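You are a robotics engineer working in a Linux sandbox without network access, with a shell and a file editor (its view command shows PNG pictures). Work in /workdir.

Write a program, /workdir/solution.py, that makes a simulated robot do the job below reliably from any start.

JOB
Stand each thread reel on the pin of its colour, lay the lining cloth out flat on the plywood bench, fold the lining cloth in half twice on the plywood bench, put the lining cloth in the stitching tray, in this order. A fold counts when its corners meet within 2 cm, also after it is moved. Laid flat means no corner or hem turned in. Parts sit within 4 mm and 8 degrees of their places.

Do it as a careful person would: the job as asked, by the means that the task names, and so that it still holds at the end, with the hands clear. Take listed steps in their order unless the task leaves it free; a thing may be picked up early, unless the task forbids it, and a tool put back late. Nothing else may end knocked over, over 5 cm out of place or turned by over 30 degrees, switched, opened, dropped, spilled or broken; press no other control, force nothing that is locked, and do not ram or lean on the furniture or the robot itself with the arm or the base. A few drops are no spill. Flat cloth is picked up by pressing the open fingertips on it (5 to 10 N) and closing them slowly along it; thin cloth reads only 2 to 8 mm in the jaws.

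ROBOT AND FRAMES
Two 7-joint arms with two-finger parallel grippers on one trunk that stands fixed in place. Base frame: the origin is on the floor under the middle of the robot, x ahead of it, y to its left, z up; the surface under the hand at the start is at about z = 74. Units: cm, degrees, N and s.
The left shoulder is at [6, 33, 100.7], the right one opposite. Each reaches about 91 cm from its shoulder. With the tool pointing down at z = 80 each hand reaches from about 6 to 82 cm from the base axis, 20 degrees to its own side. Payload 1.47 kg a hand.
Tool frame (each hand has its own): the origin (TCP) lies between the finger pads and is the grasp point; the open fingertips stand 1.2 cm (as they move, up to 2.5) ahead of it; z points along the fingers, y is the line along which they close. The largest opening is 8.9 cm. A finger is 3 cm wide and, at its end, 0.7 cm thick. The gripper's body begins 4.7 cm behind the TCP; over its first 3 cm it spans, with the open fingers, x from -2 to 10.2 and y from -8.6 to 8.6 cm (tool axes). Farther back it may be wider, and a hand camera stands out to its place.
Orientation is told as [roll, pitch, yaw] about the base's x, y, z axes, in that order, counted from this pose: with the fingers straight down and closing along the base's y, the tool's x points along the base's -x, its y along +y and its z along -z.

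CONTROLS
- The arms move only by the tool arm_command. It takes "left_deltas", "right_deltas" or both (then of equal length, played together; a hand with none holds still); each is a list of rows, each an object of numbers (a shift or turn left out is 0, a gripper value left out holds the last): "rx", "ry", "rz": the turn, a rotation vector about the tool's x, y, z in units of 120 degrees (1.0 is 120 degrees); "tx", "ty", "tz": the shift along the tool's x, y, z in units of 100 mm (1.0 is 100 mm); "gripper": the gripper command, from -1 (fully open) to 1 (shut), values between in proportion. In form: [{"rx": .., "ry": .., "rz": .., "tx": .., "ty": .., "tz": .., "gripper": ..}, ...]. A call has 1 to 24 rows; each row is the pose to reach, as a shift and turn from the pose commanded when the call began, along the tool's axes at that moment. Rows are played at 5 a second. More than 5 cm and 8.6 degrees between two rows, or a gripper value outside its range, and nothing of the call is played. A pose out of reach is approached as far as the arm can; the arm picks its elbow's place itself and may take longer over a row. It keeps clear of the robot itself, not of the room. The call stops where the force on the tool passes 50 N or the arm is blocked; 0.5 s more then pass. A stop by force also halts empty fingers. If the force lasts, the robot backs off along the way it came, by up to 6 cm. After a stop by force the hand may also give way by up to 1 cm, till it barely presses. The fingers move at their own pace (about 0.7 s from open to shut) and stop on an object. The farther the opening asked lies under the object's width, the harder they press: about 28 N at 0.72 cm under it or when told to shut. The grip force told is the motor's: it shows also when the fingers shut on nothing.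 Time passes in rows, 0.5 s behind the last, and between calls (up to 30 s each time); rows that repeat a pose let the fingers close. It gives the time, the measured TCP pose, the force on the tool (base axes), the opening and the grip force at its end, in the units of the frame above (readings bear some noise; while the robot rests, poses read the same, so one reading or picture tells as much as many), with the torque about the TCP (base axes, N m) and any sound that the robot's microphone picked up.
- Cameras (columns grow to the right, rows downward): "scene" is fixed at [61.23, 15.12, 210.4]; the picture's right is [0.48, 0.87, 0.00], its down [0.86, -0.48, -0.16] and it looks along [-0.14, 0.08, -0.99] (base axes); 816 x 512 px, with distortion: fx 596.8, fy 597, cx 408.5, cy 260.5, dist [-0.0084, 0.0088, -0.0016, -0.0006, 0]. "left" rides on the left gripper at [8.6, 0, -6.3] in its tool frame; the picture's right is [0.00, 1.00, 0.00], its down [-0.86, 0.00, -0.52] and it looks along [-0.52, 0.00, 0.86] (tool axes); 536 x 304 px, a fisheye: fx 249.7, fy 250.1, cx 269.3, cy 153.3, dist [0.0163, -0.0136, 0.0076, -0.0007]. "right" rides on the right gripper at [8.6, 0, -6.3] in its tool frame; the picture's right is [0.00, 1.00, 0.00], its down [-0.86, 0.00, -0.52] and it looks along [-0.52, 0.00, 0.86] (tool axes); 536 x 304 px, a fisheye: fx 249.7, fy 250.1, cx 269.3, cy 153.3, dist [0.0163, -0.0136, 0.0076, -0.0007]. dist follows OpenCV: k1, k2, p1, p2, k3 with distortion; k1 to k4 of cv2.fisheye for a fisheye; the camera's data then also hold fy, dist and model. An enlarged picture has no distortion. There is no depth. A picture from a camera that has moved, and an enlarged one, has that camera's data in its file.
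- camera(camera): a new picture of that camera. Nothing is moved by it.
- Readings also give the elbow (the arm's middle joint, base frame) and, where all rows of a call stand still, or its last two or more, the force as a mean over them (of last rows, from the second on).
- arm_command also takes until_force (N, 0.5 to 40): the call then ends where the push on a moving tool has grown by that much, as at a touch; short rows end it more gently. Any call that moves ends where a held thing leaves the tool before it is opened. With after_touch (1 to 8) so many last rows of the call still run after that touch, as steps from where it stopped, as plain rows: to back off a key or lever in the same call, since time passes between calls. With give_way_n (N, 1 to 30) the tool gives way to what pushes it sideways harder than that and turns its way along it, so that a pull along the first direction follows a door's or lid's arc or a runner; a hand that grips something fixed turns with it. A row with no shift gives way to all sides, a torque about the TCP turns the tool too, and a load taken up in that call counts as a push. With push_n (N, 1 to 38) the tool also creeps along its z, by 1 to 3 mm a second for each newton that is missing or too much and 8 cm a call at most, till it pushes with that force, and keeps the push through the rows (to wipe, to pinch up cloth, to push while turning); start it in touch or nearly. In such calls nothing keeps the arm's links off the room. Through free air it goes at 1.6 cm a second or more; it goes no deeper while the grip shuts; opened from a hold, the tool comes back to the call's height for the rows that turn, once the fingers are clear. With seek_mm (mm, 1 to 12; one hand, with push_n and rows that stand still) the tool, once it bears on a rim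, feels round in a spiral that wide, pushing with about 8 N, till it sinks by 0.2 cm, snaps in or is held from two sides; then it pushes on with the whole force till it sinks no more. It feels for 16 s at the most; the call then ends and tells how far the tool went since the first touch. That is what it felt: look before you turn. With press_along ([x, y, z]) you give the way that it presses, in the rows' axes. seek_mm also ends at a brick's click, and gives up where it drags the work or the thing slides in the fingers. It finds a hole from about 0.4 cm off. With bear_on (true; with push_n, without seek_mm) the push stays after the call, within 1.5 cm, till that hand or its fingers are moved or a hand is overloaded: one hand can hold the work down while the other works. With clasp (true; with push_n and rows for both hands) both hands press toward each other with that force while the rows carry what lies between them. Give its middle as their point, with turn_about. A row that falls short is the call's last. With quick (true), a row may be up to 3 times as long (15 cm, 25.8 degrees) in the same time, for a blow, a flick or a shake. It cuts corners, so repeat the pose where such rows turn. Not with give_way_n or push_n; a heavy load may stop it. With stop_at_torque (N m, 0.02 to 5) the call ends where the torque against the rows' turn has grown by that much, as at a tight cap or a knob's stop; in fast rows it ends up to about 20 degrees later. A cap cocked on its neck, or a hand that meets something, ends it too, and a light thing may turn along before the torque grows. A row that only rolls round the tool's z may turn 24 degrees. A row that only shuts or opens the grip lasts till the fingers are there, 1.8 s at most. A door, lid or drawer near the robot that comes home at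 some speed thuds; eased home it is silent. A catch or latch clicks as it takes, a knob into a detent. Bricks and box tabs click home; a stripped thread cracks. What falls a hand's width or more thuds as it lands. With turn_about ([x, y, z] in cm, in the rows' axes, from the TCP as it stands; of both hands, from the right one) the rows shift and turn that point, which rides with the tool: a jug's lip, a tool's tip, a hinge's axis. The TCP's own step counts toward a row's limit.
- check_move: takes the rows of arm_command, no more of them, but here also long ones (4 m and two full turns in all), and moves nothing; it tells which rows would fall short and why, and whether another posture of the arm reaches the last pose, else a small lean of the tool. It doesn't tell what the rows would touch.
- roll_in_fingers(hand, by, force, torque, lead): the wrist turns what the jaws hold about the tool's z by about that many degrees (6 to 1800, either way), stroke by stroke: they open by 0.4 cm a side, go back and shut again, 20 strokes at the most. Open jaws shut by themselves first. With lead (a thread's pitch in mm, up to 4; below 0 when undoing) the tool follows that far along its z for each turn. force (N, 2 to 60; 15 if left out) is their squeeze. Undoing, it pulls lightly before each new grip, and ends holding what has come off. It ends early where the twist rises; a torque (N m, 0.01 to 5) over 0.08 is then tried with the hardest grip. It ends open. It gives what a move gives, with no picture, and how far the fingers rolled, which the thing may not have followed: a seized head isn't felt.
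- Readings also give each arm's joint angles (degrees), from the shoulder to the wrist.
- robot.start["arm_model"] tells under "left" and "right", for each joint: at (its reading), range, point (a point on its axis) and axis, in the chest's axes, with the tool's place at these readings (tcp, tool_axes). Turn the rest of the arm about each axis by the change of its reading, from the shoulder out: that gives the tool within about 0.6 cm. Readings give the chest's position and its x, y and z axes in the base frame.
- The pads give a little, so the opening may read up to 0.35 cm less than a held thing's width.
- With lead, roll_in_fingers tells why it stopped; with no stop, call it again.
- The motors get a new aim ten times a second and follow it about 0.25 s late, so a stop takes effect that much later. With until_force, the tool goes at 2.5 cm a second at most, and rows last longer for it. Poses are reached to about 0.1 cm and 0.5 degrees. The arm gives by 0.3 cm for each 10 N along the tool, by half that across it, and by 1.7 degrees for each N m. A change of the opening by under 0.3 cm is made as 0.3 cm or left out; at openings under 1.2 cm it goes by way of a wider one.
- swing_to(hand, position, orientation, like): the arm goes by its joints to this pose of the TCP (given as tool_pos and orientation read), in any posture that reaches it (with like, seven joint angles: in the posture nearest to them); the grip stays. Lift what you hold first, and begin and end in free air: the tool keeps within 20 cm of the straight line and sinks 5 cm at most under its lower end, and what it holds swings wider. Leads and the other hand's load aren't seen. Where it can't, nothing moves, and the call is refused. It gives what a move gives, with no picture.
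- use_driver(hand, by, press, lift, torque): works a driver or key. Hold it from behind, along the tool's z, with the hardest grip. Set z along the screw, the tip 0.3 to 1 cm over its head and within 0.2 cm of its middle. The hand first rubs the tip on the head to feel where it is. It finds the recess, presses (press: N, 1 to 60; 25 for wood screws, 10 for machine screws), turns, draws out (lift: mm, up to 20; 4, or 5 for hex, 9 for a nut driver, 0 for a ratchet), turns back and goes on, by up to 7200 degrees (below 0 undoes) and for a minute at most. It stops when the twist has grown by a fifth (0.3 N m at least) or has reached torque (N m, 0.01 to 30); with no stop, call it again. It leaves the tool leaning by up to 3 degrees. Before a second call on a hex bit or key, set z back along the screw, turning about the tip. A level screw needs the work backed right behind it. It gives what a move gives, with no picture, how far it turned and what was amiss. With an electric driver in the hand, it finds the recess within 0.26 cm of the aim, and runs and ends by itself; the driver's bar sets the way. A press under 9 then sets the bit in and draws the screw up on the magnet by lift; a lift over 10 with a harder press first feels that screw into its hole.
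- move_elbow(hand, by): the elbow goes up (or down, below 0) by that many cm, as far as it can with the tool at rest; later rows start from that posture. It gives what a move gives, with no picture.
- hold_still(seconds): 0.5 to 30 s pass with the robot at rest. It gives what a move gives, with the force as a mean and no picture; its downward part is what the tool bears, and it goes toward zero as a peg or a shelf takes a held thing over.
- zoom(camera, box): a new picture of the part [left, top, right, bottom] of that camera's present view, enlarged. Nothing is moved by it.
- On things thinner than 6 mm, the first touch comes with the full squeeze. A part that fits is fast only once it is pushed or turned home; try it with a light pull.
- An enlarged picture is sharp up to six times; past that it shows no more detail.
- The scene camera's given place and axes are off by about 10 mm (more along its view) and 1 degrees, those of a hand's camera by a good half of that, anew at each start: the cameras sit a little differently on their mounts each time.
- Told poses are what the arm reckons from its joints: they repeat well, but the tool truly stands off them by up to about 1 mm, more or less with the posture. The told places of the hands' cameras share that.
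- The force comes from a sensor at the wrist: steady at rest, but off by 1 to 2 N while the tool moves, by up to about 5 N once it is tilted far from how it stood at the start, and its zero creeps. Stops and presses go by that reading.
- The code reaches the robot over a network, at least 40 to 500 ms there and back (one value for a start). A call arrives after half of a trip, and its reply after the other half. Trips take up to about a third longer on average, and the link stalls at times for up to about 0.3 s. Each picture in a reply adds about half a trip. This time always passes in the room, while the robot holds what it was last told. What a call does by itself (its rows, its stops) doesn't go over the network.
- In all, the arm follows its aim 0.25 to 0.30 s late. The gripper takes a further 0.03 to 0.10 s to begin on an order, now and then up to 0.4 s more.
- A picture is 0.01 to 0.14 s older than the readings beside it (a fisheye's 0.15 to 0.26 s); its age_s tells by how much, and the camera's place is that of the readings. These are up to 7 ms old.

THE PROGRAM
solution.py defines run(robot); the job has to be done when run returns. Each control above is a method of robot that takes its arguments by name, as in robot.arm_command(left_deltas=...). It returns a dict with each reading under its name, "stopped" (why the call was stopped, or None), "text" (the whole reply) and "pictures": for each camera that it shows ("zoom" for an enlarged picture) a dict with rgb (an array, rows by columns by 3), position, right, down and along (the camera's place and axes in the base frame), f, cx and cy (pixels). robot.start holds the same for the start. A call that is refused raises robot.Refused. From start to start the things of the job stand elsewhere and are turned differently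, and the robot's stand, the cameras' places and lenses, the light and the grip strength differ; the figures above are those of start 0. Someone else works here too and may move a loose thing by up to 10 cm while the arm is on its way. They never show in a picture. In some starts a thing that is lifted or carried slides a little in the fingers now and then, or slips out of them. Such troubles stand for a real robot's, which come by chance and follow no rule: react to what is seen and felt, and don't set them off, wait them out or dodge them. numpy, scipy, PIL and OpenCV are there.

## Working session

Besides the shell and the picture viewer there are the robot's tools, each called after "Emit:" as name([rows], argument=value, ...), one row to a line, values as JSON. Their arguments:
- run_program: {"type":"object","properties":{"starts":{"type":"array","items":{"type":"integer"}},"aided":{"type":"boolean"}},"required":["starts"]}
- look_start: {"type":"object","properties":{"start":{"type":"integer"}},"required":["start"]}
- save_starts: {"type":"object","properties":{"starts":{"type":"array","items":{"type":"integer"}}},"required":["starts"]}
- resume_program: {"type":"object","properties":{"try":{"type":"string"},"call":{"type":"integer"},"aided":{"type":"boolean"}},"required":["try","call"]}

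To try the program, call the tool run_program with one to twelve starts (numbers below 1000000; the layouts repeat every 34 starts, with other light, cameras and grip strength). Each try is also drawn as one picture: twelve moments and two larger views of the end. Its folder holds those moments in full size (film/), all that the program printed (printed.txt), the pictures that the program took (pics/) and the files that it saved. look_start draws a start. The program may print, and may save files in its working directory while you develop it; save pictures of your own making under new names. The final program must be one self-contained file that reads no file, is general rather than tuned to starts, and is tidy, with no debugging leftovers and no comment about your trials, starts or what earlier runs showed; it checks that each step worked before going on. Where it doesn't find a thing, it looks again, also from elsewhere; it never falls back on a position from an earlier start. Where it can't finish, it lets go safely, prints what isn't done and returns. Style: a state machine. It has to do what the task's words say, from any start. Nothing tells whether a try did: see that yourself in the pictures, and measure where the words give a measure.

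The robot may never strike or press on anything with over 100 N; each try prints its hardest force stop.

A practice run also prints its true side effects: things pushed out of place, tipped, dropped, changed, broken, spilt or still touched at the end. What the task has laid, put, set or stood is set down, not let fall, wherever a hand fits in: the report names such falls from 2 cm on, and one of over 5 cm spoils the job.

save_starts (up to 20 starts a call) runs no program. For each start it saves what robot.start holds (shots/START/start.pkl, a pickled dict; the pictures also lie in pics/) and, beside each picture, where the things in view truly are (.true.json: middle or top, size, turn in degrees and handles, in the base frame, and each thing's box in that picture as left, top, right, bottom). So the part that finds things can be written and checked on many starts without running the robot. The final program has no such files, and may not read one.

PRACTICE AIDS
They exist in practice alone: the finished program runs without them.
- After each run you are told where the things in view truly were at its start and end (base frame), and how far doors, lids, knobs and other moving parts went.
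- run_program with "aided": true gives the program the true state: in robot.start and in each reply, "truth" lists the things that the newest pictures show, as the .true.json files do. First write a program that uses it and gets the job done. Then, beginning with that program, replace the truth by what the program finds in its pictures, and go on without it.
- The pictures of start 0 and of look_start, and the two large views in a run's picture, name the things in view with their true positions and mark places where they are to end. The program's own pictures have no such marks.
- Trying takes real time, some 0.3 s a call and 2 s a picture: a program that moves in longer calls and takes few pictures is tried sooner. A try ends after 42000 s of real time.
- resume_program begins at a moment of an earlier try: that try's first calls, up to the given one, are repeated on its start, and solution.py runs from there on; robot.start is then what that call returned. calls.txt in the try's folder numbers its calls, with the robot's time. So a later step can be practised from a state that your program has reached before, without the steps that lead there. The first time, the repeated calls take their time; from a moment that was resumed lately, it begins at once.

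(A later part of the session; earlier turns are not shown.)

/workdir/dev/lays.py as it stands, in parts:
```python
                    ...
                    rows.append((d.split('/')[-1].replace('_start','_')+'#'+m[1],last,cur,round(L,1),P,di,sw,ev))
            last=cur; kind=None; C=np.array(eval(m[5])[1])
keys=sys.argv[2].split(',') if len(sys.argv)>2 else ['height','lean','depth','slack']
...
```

```bash
cd /workdir; sed -i 's/last=cur; kind=None; C=np.array(eval(m\[5\])\[1\])/last=cur; kind=None; C=np.array(eval(m[5])[1]) if eval(m[5]) else None/' dev/lays.py; python dev/lays.py 033 | cut -c1-140
```

```text
033_60#305 (1503, 5.6) -> (1422, 0.3)     37.3 [0.7, -45.0, 3.2, 0.2] 180 [0, 0] 0.21 0.21
033_47#145 (1609, 0.5) -> (1492, 2.1)     36.2 [0.7, -45.0, 4.0, 0.2] 180 [0, 0] 0.2 0.2
033_68#280 (1551, 2.7) -> (1514, 3.8)     40.5 [0.7, -45.0, 4.0, 0.2] -176 [4, 4] 0.16 0.24
033_42#329 (1472, 0.6) -> (1480, 1.6)     36.5 [0.7, -45.0, 4.8, 1.2] 0 [180, 180] 0.19 0.27
033_47#203 (1423, 0.3) -> (1365, 2.0)     37.0 [0.7, -45.0, 4.8, 1.2] 0 [180, -180] 0.24 0.24
033_47#299 (1476, 0.9) -> (1479, 0.9)     37.1 [0.7, -45.0, 4.8, 1.2] 0 [-180, 180] 0.2 0.27
033_60#325 (1422, 0.3) -> (1522, 2.4)     37.4 [0.7, -45.0, 4.8, 1.2] 0 [-180, 180] 0.21 0.21
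033_42#405 (1469, 0.5) -> (1463, 2.3)     37.0 [0.7, -25.0, 3.2, 0.2] 0 [-180, -180] 0.24 0.19
033_65#264 (1499, 0.8) -> (1443, 1.3)     37.6 [0.7, -25.0, 3.2, 1.2] 180 [0, 0] 0.2 0.2
033_54#82  (1452, 4.4) -> (1470, 1.0)     36.6 [0.7, -25.0, 4.0, 0.2] 0 [-180, -180] 0.26 0.26
033_60#364 (1515, 2.8) -> (1472, 2.3)     36.8 [0.7, -25.0, 4.0, 0.2] 0 [-180, -180] 0.23 0.23
033_54#252 (1495, 0.6) -> (1460, 1.4)     37.1 [0.7, -25.0, 4.0, 1.2] 0 [-180, 180] 0.19 0.26
033_60#383 (1472, 2.3) -> (1473, 1.1)     37.7 [0.7, -25.0, 4.0, 1.2] 180 [0, 0] 0.21 0.23
033_50#218 (1468, 1.9) -> (1529, 0.7)     37.1 [0.7, -25.0, 4.8, 0.2] 0 [-180, 180] 0.2 0.2
033_50#336 (1523, 1.0) -> (1479, 0.7)     37.2 [0.7, -25.0, 4.8, 0.2] 0 [-180, -179] 0.2 0.2
033_54#307 (1469, 0.6) -> (1421, 0.6)     37.6 [0.7, -25.0, 4.8, 0.2] 180 [0, 0] 0.19 0.19
033_68#81  (1418, 2.6) -> (366, 1.9)     36.6 [0.7, -25.0, 4.8, 0.2] None None 0.16 0.2 !there is no  !there is no  !there is no 
033_60#266 (1481, 1.5) -> (1479, 1.1)     37.7 [0.7, -25.0, 4.8, 1.2] 180 [0, 0] 0.21 0.21
033_57#355 (1403, 2.1) -> (1336, 1.4)     34.5 [0.7, 0.0, 3.2, 0.2] 4 [-176, -176] 0.2 0.2
033_42#215 (1417, 0.3) -> (1564, 1.4)     37.1 [0.7, 0.0, 3.2, 1.2] 0 [180, 180] 0.24 0.19
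033_42#119 (1566, 1.3) -> (1450, 1.3)     36.8 [0.7, 0.0, 4.0, 0.2] 180 [0, 0] 0.24 0.24
033_44#123 (1461, 0.7) -> (1518, 0.6)     37.3 [0.7, 0.0, 4.0, 1.2] 0 [180, 180] 0.2 0.2
033_66#283 (1437, 0.6) -> (1375, 2.0)     36.6 [0.7, 0.0, 4.0, 1.2] -176 [4, 4] 0.25 0.21
033_44#85  (1421, 1.7) -> (1534, 0.8)     37.0 [0.7, 0.0, 4.8, 0.2] 0 [-180, 180] 0.2 0.2
033_47#241 (1527, 0.8) -> (1510, 2.8)     37.1 [0.7, 0.0, 4.8, 1.2] 180 [0, 0] 0.2 1.16
033_42#291 (1466, 0.6) -> (1489, 11.1)     36.3 [3.0, -45.0, 3.2, 0.2] 0 [-180, 180] 0.24 0.24
033_47#165 (1492, 2.1) -> (1592, 0.6) OK  37.0 [3.0, -45.0, 3.2, 0.2] 0 [-180, 180] 0.17 0.2
033_44#103 (1534, 0.8) -> (1461, 0.7)     36.4 [3.0, -45.0, 3.2, 1.2] 180 [0, 0] 0.2 0.2
033_47#317 (1479, 0.9) -> (1489, 0.7)     36.8 [3.0, -45.0, 3.2, 1.2] 180 [0, 0] 0.24 0.24
033_47#393 (1501, 9.9) -> (1425, 0.4)     37.2 [3.0, -45.0, 4.0, 0.2] 180 [0, 0] 0.2 0.24
033_54#365 (1546, 1.9) -> (1501, 0.5)     36.5 [3.0, -45.0, 4.8, 0.2] 0 [180, 180] 0.19 0.19
033_37#224 (1613, 2.1) -> (1483, 1.3)     37.1 [3.0, -45.0, 4.8, 1.2] -172 [8, 8] 0.21 0.21
033_60#214 (1510, 1.7) -> (1539, 2.9)     36.9 [3.0, -45.0, 4.8, 1.2] 0 [-180, -180] 0.21 0.21
033_37#262 (1507, 2.7) -> (1472, 1.6)     37.2 [3.0, -25.0, 4.0, 0.2] -172 [8, 8] 0.23 0.21
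033_54#100 (1470, 1.0) -> (1618, 0.9) OK  37.0 [3.0, -25.0, 4.0, 1.2] 180 [0, 0] 0.26 0.26
033_57#160 (1417, 0.4) -> (1579, 1.6)     36.9 [3.0, -25.0, 4.0, 1.2] 4 [144, -176] 0.23 0.23
033_60#286 (1479, 1.1) -> (1503, 5.6)     36.9 [3.0, -25.0, 4.0, 1.2] 0 [-180, -179] 0.23 0.21
033_37#283 (1472, 1.6) -> (1459, 1.5)     39.2 [3.0, -25.0, 4.8, 0.2] -172 [8, 8] 1.31 0.21
033_57#139 (1596, 0.4) -> (1417, 0.4)     37.2 [3.0, -25.0, 4.8, 0.2] -176 [4, 4] 0.17 0.2
033_54#345 (1503, 0.3) -> (1546, 1.9)     37.7 [3.0, -25.0, 4.8, 1.2] 180 [0, -1] 0.19 0.19
033_54#383 (1501, 0.5) -> (1535, 2.2)     37.5 [3.0, -25.0, 4.8, 1.2] 180 [0, 0] 0.19 0.19
033_66#243 (1519, 0.9) -> (1275, 2.3)     36.3 [3.0, -25.0, 4.8, 1.2] -176 [4, 4] 0.44 0.25
033_37#185 (1599, 3.8) -> (1484, 0.8)     36.7 [3.0, 0.0, 3.2, 0.2] -172 [8, 8] 0.21 0.23
033_42#177 (1447, 1.5) -> (1550, 1.7)     37.0 [3.0, 0.0, 3.2, 0.2] 0 [180, 180] 0.24 0.19
033_54#120 (1618, 0.9) -> (1540, 1.4)     37.3 [3.0, 0.0, 3.2, 1.2] 0 [180, 180] 0.26 0.26
033_50#278 (1406, 6.1) -> (1502, 1.1)     37.7 [3.0, 0.0, 4.0, 0.2] 180 [0, 0] 0.2 0.2
033_42#271 (1452, 1.7) -> (1466, 0.6)     37.4 [3.0, 0.0, 4.8, 0.2] 180 [0, 0] 0.19 0.19
033_47#375 (1426, 0.5) -> (1501, 9.9)     36.9 [3.0, 0.0, 4.8, 0.2] 0 [180, 180] 0.2 0.2
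033_50#180 (1604, 0.8) -> (1556, 0.4)     36.4 [3.0, 0.0, 4.8, 0.2] 180 [0, 0] 0.2 0.2
033_42#385 (1495, 2.4) -> (1469, 0.5)     37.7 [3.0, 0.0, 4.8, 1.2] 180 [0, 0] 0.19 0.24
033_50#298 (1502, 1.1) -> (1435, 0.3)     37.1 [5.0, -45.0, 3.2, 0.2] 0 [-180, 180] 0.2 0.2
033_37#206 (1484, 0.8) -> (1613, 2.1)     36.7 [5.0, -45.0, 4.0, 0.2] 8 [148, -172] 0.21 0.23
033_42#195 (1550, 1.7) -> (1417, 0.3)     37.1 [5.0, -45.0, 4.8, 0.2] 180 [0, 0] 0.19 0.19
033_47#337 (1489, 0.7) -> (1424, 4.9)     37.1 [5.0, -45.0, 4.8, 1.2] 0 [180, 180] 0.2 0.24
033_60#248 (1496, 2.4) -> (1481, 1.5)     36.9 [5.0, -45.0, 4.8, 1.2] 0 [180, 180] 1.2 0.23
033_65#190 (1412, 0.6) -> (1476, 1.1)     37.1 [5.0, -25.0, 3.2, 0.2] 180 [0, 0] 0.23 0.2
033_47#413 (1425, 0.4) -> (1513, 2.2)     36.9 [5.0, -25.0, 3.2, 1.2] 0 [180, -180] 0.24 0.17
033_42#367 (1478, 0.5) -> (1495, 2.4)     36.6 [5.0, -25.0, 4.0, 0.2] 0 [-180, 180] 0.24 0.24
033_44#179 (1534, 0.6) -> (1595, 0.9) OK  36.9 [5.0, -25.0, 4.0, 1.2] 180 [0, -1] 0.2 0.2
033_65#305 (1445, 1.1) -> (1588, 0.7) OK  36.9 [5.0, -25.0, 4.0, 1.2] 180 [0, 0] 0.23 0.2
033_54#138 (1540, 1.4) -> (1482, 0.7)     37.7 [5.0, -25.0, 4.8, 0.2] 180 [0, -1] 0.19 0.26
033_42#347 (1480, 1.6) -> (1478, 0.5)     37.7 [5.0, -25.0, 4.8, 1.2] 180 [0, 0] 0.24 0.19
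033_44#141 (1518, 0.6) -> (1484, 0.3)     37.0 [5.0, -25.0, 4.8, 1.2] 180 [0, 0] 0.2 0.2
033_54#327 (1421, 0.6) -> (1503, 0.3)     36.8 [5.0, -25.0, 4.8, 1.2] 0 [180, 180] 0.19 0.19
033_60#175 (1512, 1.0) -> (1543, 2.3)     37.2 [5.0, -25.0, 4.8, 1.2] 0 [-180, -180] 0.21 0.21
033_50#162 (1423, 2.0) -> (1604, 0.8) OK  37.2 [5.0, 0.0, 3.2, 0.2] 0 [180, -180] 0.16 0.2
033_50#316 (1435, 0.3) -> (1523, 1.0)     37.6 [5.0, 0.0, 3.2, 0.2] 180 [0, 0] 0.2 0.2
033_60#116 (1551, 1.3) -> (1489, 0.3)     36.8 [5.0, 0.0, 3.2, 0.2] 180 [0, 0] 0.23 0.23
033_60#155 (1504, 0.9) -> (1512, 1.0)     37.0 [5.0, 0.0, 3.2, 0.2] 180 [0, 0] 0.21 0.17
033_54#158 (1482, 0.7) -> (1526, 1.1)     37.2 [5.0, 0.0, 3.2, 1.2] 0 [-180, -180] 0.26 0.26
033_37#167 (1460, 0.7) -> (1599, 3.8)     37.1 [5.0, 0.0, 4.8, 0.2] 8 [148, -172] 0.21 0.21
033_50#236 (1529, 0.7) -> (1575, 0.7)     37.1 [5.0, 0.0, 4.8, 0.2] 180 [0, 0] 0.2 0.2
033_60#95  (1438, 2.5) -> (1551, 1.3)     36.6 [5.0, 0.0, 4.8, 0.2] 0 [-180, -180] 0.21 0.21
033_65#246 (1469, 1.0) -> (1499, 0.8)     37.1 [5.0, 0.0, 4.8, 0.2] 0 [179, 179] 0.2 0.2
033_54#176 (1526, 1.1) -> (616, 6.8)     37.7 [7.0, -45.0, 3.2, 0.2] 180 [0] 0.13 0.26
033_54#289 (1516, 2.1) -> (1469, 0.6)     36.5 [7.0, -45.0, 3.2, 1.2] 0 [-180, -180] 0.16 0.26
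033_47#183 (1592, 0.6) -> (1423, 0.3)     36.4 [7.0, -45.0, 4.0, 0.2] 180 [0, 0] 0.48 0.24
033_50#425 (1546, 2.6) -> (1377, 1.0)     43.4 [7.0, -45.0, 4.0, 0.2] -176 [4, 3] 0.23 0.2
033_66#183 (1406, 4.8) -> (1329, 1.3)     36.9 [7.0, -45.0, 4.0, 0.2] 4 [144, -176] 0.21 0.25
033_50#351 (1479, 0.7) -> (1389, 1.6)     37.7 [7.0, -45.0, 4.8, 0.2] None None 0.2 0.68 !stopped in r
033_57#178 (1579, 1.6) -> (1363, 1.5)     37.1 [7.0, -45.0, 4.8, 0.2] -176 [4, 3] 0.2 1.13
033_65#208 (1476, 1.1) -> (1346, 1.2)     37.1 [7.0, -45.0, 4.8, 0.2] 0 [-180, 180] 0.2 0.32
033_42#233 (1564, 1.4) -> (1378, 0.6)     37.8 [7.0, -45.0, 4.8, 1.2] 180 [0, 0] 0.19 0.19
033_54#270 (1460, 1.4) -> (1516, 2.1)     36.9 [7.0, -45.0, 4.8, 1.2] 180 [0, 0] 0.19 0.26
033_44#161 (1484, 0.3) -> (1534, 0.6)     37.1 [7.0, -25.0, 4.0, 0.2] 0 [-179, 180] 0.2 0.2
033_65#136 (1470, 3.1) -> (1484, 0.4)     37.3 [7.0, -25.0, 4.0, 0.2] 0 [-180, -179] 0.2 0.16
033_50#463 (1452, 2.7) -> (1514, 1.6)     33.5 [7.0, -25.0, 4.0, 1.2] -180 [0, 0] 0.16 0.2
033_65#118 (1520, 2.5) -> (1470, 3.1)     34.8 [7.0, -25.0, 4.0, 1.2] 180 [0, 0] 0.23 1.21
033_37#244 (1483, 1.3) -> (1507, 2.7)     36.2 [7.0, -25.0, 4.8, 0.2] 8 [148, -172] 0.21 0.21
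033_47#355 (1424, 4.9) -> (1426, 0.5)     37.3 [7.0, -25.0, 4.8, 0.2] -180 [0, 0] 0.2 0.2
033_42#139 (1450, 1.3) -> (1359, 11.2)     36.9 [7.0, -25.0, 4.8, 1.2] 0 [-180, -180] 0.19 0.73
033_42#309 (1489, 11.1) -> (1472, 0.6)     37.5 [7.0, -25.0, 4.8, 1.2] 180 [0, 0] 0.19 0.19
033_47#261 (1510, 2.8) -> (1374, 2.1)     37.3 [7.0, -25.0, 4.8, 1.2] 0 [180, 180] 0.2 0.24
033_65#154 (1484, 0.4) -> (1393, 3.5)     36.7 [7.0, -25.0, 4.8, 1.2] 180 [0, 0] 0.2 0.2
033_37#378 (1532, 1.7) -> (1467, 1.5)     42.0 [7.0, 0.0, 3.2, 0.2] -172 [8, 8] 0.28 0.21
033_54#403 (1535, 2.2) -> (1612, 1.3)     40.0 [7.0, 0.0, 3.2, 0.2] 168 [-12, -12] 0.19 0.16
033_50#483 (1514, 1.6) -> (1608, 0.8) OK  36.0 [7.0, 0.0, 3.2, 1.2] 0 [-179, 180] 0.16 0.2
033_60#136 (1489, 0.3) -> (1504, 0.9)     36.6 [7.0, 0.0, 4.0, 0.2] 0 [180, -180] 0.21 0.21
033_60#344 (1522, 2.4) -> (1515, 2.8)     37.6 [7.0, 0.0, 4.0, 1.2] 180 [0, -1] 0.21 0.21
033_37#105 (1403, 2.8) -> (1373, 0.8)     43.0 [7.0, 0.0, 4.8, 0.2] 8 [-172, -172] 0.21 0.23
033_60#194 (1543, 2.3) -> (1510, 1.7)     37.5 [7.0, 0.0, 4.8, 1.2] 180 [0, 0] 0.21 0.21
```

```bash
cd /workdir/dev; cat hp.py lk.py; python hp.py 033 44#141 42#347 54#138 44#179 50#316 60#116 47#393 42#195 44#123 2>&1 | tail -3; cp ../tmp/a.png ../tmp/b.png; python lk.py 033 44#141 42#347 54#138 44#179 50#316 60#116 47#393 42#195 44#123 2>&1 | tail -3
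```

```text
"""hand pictures before looks: hp.py NNN start#n ..."""
from lib import *
from PIL import Image, ImageDraw
ims=[]
for a in sys.argv[2:]:
    s,n=a.split('#'); V=run_views(f'{sys.argv[1]}_start{s}')
    k=max(c for c in V.ns if c<int(n) and V.J[c]['args']['camera']!='scene')
    im=Image.fromarray(V[k].rgb.astype(np.uint8)); ImageDraw.Draw(im).text((4,4),a,fill=(0,255,255)); ims.append(im.resize((536,304)))
W,H=ims[0].size; M=Image.new('RGB',(3*W,(len(ims)+2)//3*H))
for i,im in enumerate(ims): M.paste(im,(i%3*W,i//3*H))
M.save('/workdir/tmp/a.png')
"""lk.py NNN start#n ... : pictures of looks"""
from lib import *
from PIL import Image
args=[a for a in sys.argv[2:] if '=' not in a]; kw=dict(a.split('=') for a in sys.argv[2:] if '=' in a)
S=int(kw.get('size',330)); C=int(kw.get('cols',6)); ims=[]; VV={}
for a in args:
    st,n=a.split('#'); V=VV.get(st) or VV.setdefault(st,run_views(f'{sys.argv[1]}_start{st}'))
    n=max(k for k in V.ns if k<=int(n) and V.J[k]['control']=='zoom' and V.J[k]['args']['camera']=='scene'); v=V[n]
    g=Grid((15,-70),(105,70),.5); P=g.points(74.2); P=P[largest_patch(cloth_share(v.tones_at(P))>.5)][:,:2]
    c=(P.min(0)+P.max(0))/2; h=(P.max(0)-P.min(0)).max()/2+2
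    g=Grid(c-h,c+h,2*h/S); px=np.nan_to_num(v.pixels(g.points(74.2)),nan=-5).astype(np.float32)
    im=cv2.remap(v.rgb,px,None,cv2.INTER_LINEAR)[:S,:S].copy()
    for t in V.J[n].get('truth',[]):
        if t['name']=='lining cloth':
            for p in t['own_corners']: cv2.circle(im,tuple(((np.array(p[:2])-g.low)/g.cell).astype(int)[::-1].tolist()),3,(0,255,255),1)
    im=np.ascontiguousarray(im[::-1,::-1]); cv2.putText(im,a,(S//2-30,S//2),0,.5,(255,255,255),1); ims.append(im)
while len(ims)%C: ims.append(ims[0]*0)
Image.fromarray(np.vstack([np.hstack(ims[i:i+C]) for i in range(0,len(ims),C)])).save('/workdir/tmp/a.png')
```

View /workdir/tmp/b.png

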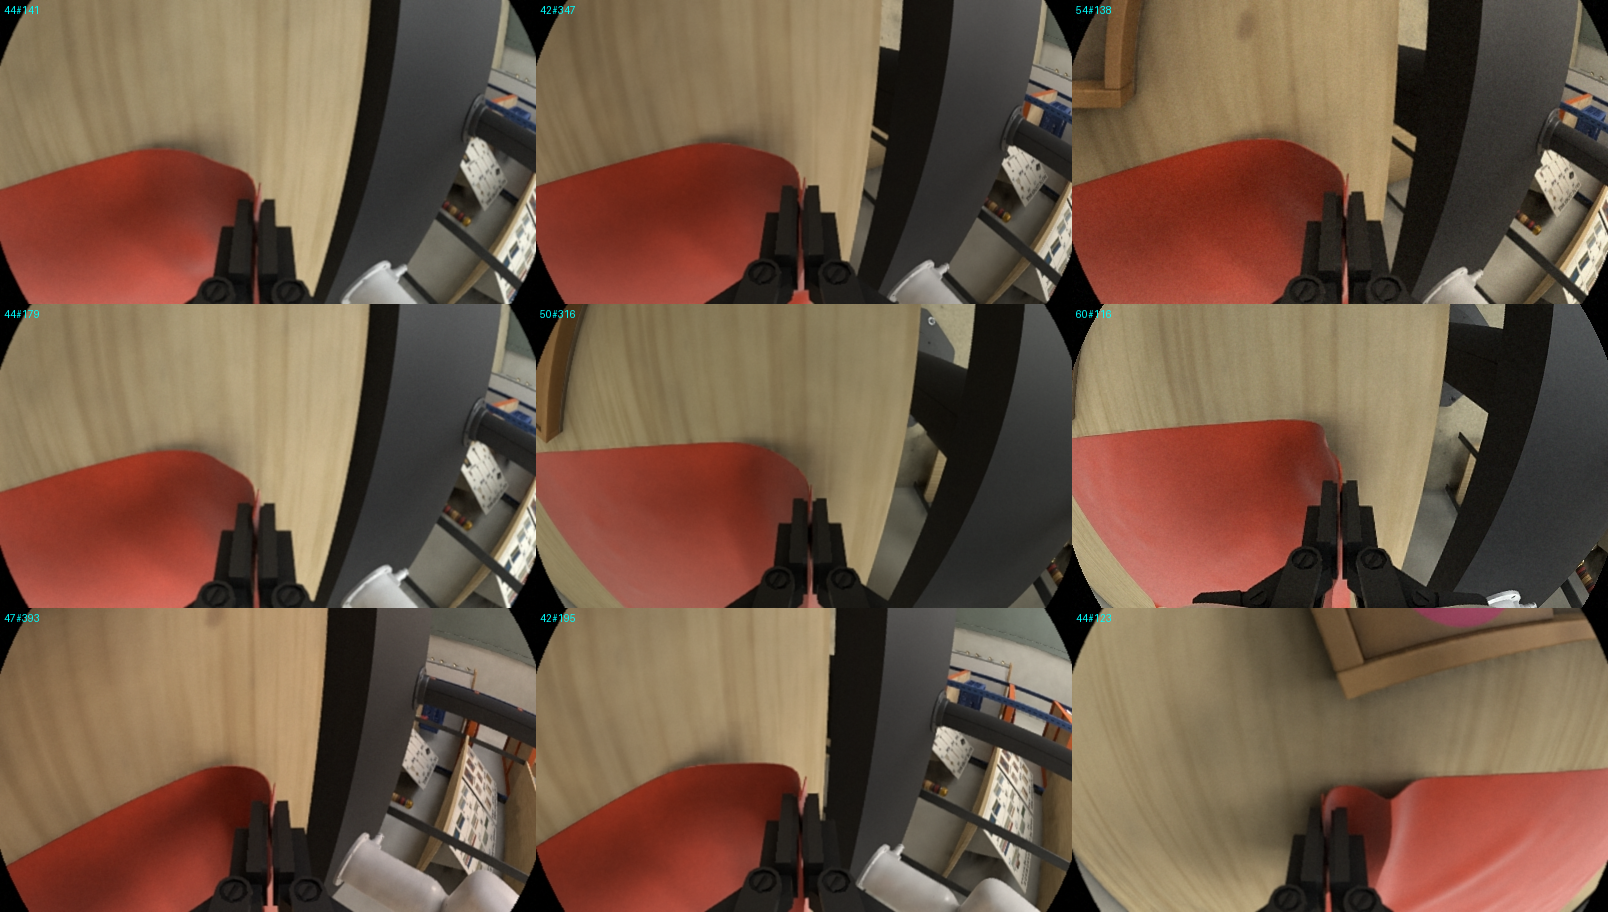

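View /workdir/tmp/a.png

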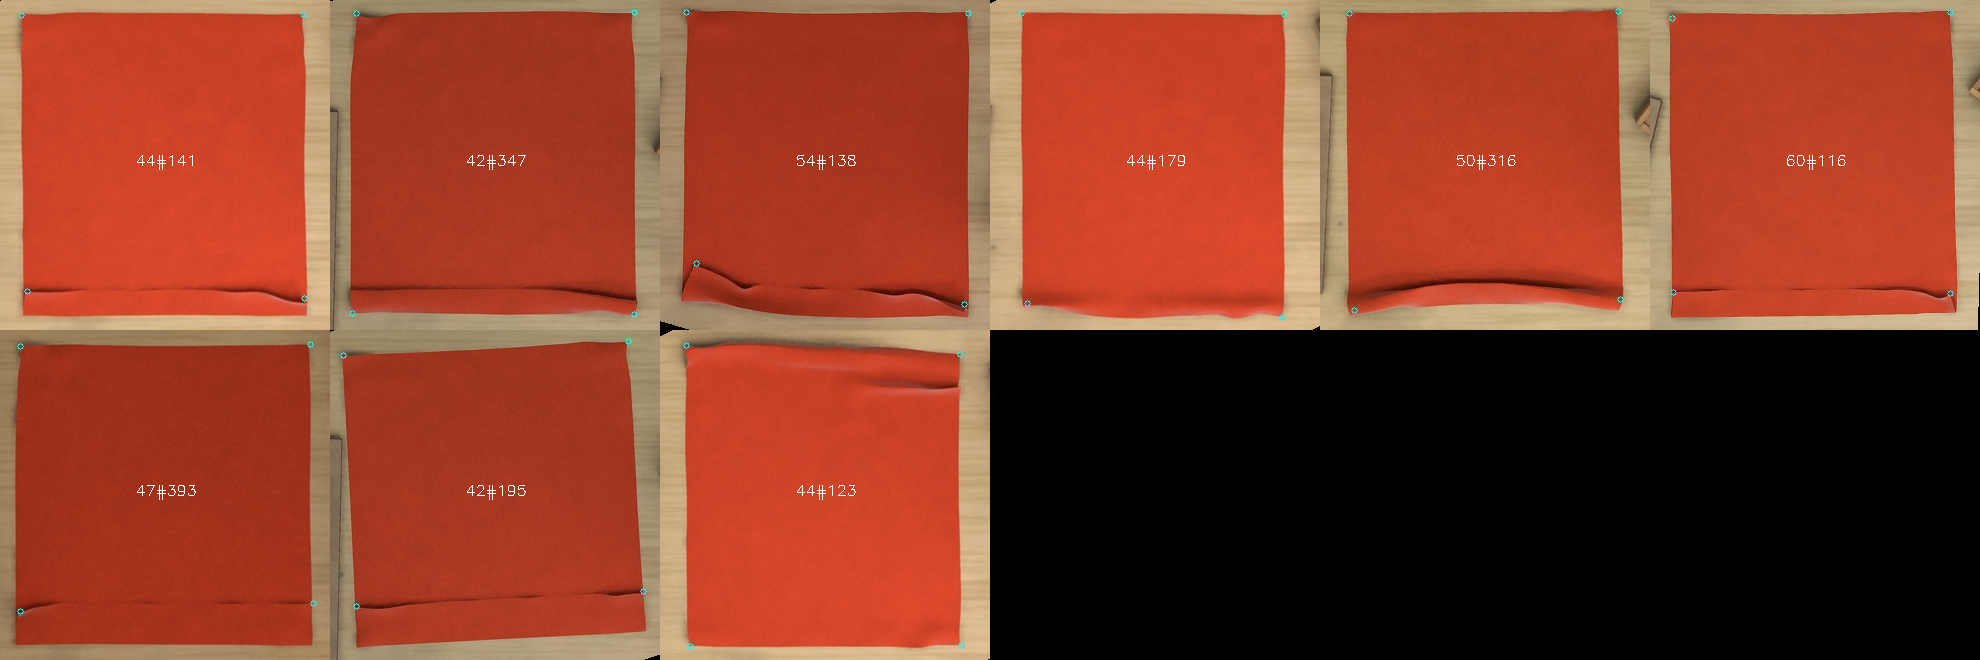

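```bash
cd /workdir; cp -r src old/src_033; cat src/b_arm.py | sed -n 1,110p; cat exp/quick.py; cat dev/ed.py
```

```text
# ---------------------------------------------------------------- arm model

# The stretched right arm, seen from its shoulder; the left one is its mirror image.
JOINT_POINTS = np.array([[0, 0, 0], [0, 0, 0], [0, 0, 29.3], [5.25, 0, 29.3],
                         [-2.5, 0, 63.55], [-2.5, 0, 63.55], [-10.1, 0, 73.25]])
TCP_POINT = np.array([-10.1, 0, 88.25])
JOINT_LOW = np.array([-168, -62, -80, 22, -168, -88, -168])
JOINT_HIGH = np.array([168, 112, 80, 172, 168, 170, 168])
# Balls that cover the links: link, middle, radius.
ARM_BALLS = np.array([
    [0, 0, 0, -14, 6.5], [0, 0, 0, -6, 6.5], [1, 0, 6, 0, 7], [1, 0, 5, 9, 6], [1, 0, 0, 17, 6], [2, 2, 1, 24, 6], [2, 5.25, 2, 29.3, 6],
    [3, 5.25, -7, 29.3, 6], [3, 1, -7, 34, 5.5], [3, -2.5, -4, 38, 5.5], [3, -2.5, 0, 42, 5.5],
    [4, -2.5, 0, 48, 5], [4, -2.5, -3.5, 54, 4], [4, -2.5, -6, 59, 4], [4, -2.5, -5, 63.55, 5],
    [5, -2.5, 0, 63.55, 5], [5, -2.5, 5, 63.55, 5], [5, -10.1, 4, 63.55, 5], [5, -10.1, 0, 64.5, 5],
    [5, -10.1, 0, 70, 5]])
UPPER_ARM = 10  # so many of them reach to just past the elbow
# Balls that cover the gripper and its camera, in the tool's frame.
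HAND_BALLS = np.array([
    [0, 0, -13, 4.2], [0, 2.6, -9.5, 3], [0, -2.6, -9.5, 3], [0, 0, -6.7, 2.2],
    [5.5, 0, -12, 1.8], [8.8, 0, -10, 1.8], [9.0, 1.0, -7.0, 2.2], [9.0, -1.0, -7.0, 2.2], [-4, 0, -13, 3.2]])
# The same for a finger: x, out from its pad, back from its tip, radius.
FINGER_BALLS = np.array([
    [1.05, 0.35, 0.5, 0.55], [-1.05, 0.35, 0.5, 0.55], [0, 0.35, 0.5, 0.55],
    [0.9, 0.6, 1.9, 0.75], [-0.9, 0.6, 1.9, 0.75], [0.7, 0.9, 3.4, 1.0], [-0.7, 0.9, 3.4, 1.0],
    [0, 1.3, 4.9, 1.5], [0.9, 2.6, 6.2, 1.6], [-0.9, 2.6, 6.2, 1.6]])


@dataclass(frozen=True)
class Pose:
    """A tool pose. heading: the bearing of the camera's side with the fingers down.
    lean: the way in which the fingers are then tipped, as long as the angle in degrees."""
    pos: np.ndarray
    heading: float
    lean: tuple = (0.0, 0.0)

    @cached_property
    def axes(self):
        c, s = way(self.heading)
        upright = np.array([[c, s, 0.0], [s, -c, 0.0], [0.0, 0.0, -1.0]])
        return turning([self.lean[1], -self.lean[0], 0.0]) @ upright

    @staticmethod
    def tilted(pos, heading, tilt=0.0):
        return Pose(np.asarray(pos, float), heading, tuple(tilt * way(heading)))

    @staticmethod
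    def from_axes(pos, axes):
        lean = unit(axes[:2, 2]) * math.degrees(math.acos(np.clip(-axes[2, 2], -1, 1)))
        return Pose(np.asarray(pos, float), bearing(axes[:, 0] @ turning([lean[1], -lean[0], 0.0])), tuple(lean))

    def to(self, pos):
        return replace(self, pos=np.asarray(pos, float))

    def shifted(self, by):
        by = np.asarray(by, float)
        return self.to(self.pos + (by if len(by) == 3 else at(by, 0.0)))

    def raised(self, by):
        return self.shifted(by * UP)

    def at_height(self, z):
        return self.to(at(self.pos, z))

    def touching(self, point, opening=0.0):
        """The same turn, with the fingertips over a point and their lowest corner at its height."""
        x, y, z = self.axes.T
        return self.to(point + (1.5 * abs(x[2]) + (opening / 2 + 0.7) * abs(y[2])) * UP - tip_ahead(opening) * z)

    def turned(self, angle, about):
        """Turned about an upright line through a point."""
        turn = turning(angle * UP)
        return Pose(about + turn @ (self.pos - about), self.heading + angle, tuple(turn[:2, :2] @ self.lean))

    def leaning(self, by):
        return replace(self, lean=tuple(np.add(self.lean, by)))

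    @property
    def tips(self):
        return self.pos + tip_ahead(0.0) * self.axes[:, 2]

    def is_near(self, other):
        return length(self.pos - other.pos) < 1.0 and np.abs(self.axes - other.axes).max() < 0.2

    def blend(self, other, t):
        lean = np.array(self.lean) * (1 - t) + np.array(other.lean) * t
        return Pose(self.pos * (1 - t) + other.pos * t,
                    self.heading * (1 - t) + other.heading * t, tuple(lean))


def tip_ahead(opening):
    """How far the fingertips stand ahead of the TCP; they swing on links of 5.5 cm."""
    return np.sqrt(5.5 ** 2 - (np.asarray(opening) / 2 - 0.9) ** 2) - 3.0


class Arm:
    """Kinematics of one arm, for many postures (rows of joint angles) at once."""

    def __init__(self, hand, chest):
        self.side = SIDE[hand]
        self.shoulder = np.asarray(chest) + [6.0, 33.0 * self.side, 0.0]

    def outward(self, pos):
        return bearing(np.asarray(pos)[:2] - self.shoulder[:2])

    def unwound(self, pose, roll=0.0):
        """The same pose, with its heading within half a turn of where a roll of the wrist points."""
        near = self.outward(pose.pos) + self.side * roll
        return replace(pose, heading=near + wrap(pose.heading - near))

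# practice only: stand the loose reels aside instead of pinning them
def _choose(self):
    p=self.place
    for c in COLOURS:
        if self.tries[c]<8 and (c not in p.standing or p.standing[c][1]<p.board.centre[1]-5):
            self.colour=c; self.tries[c]+=1
            if c not in p.standing: return self.find_reel
            for tilt in GRIP_TILTS:
                if not self.reel_route('left',p.standing[c],tilt,REEL_OPENING): continue
                for x in (52,58,46,64,40):
                    s=at([x,p.board.centre[1]+10],79.6)
                    if min(length(s[:2]-t[:2]) for t in p.standing.values())>5 and self.reel_route('left',s,tilt,REEL_OPENING):
                        self.hand,self.tilt,self.spot='left',tilt,s; return self.take_reel
            return self.choose_reel
    return self.begin_cloth
_choose.__name__='choose_reel'
Job.choose_reel=_choose
def sub(f,a,b,c=1):
    f='/workdir/'+f; s=open(f).read(); assert a in s,(f,a); open(f,'w').write(s.replace(a,b,c))
def cut(f,a,b,new):
    f='/workdir/'+f; s=open(f).read(); i=s.index(a); j=s.index(b,i) if b else len(s); open(f,'w').write(s[:i]+new+s[j:])
```

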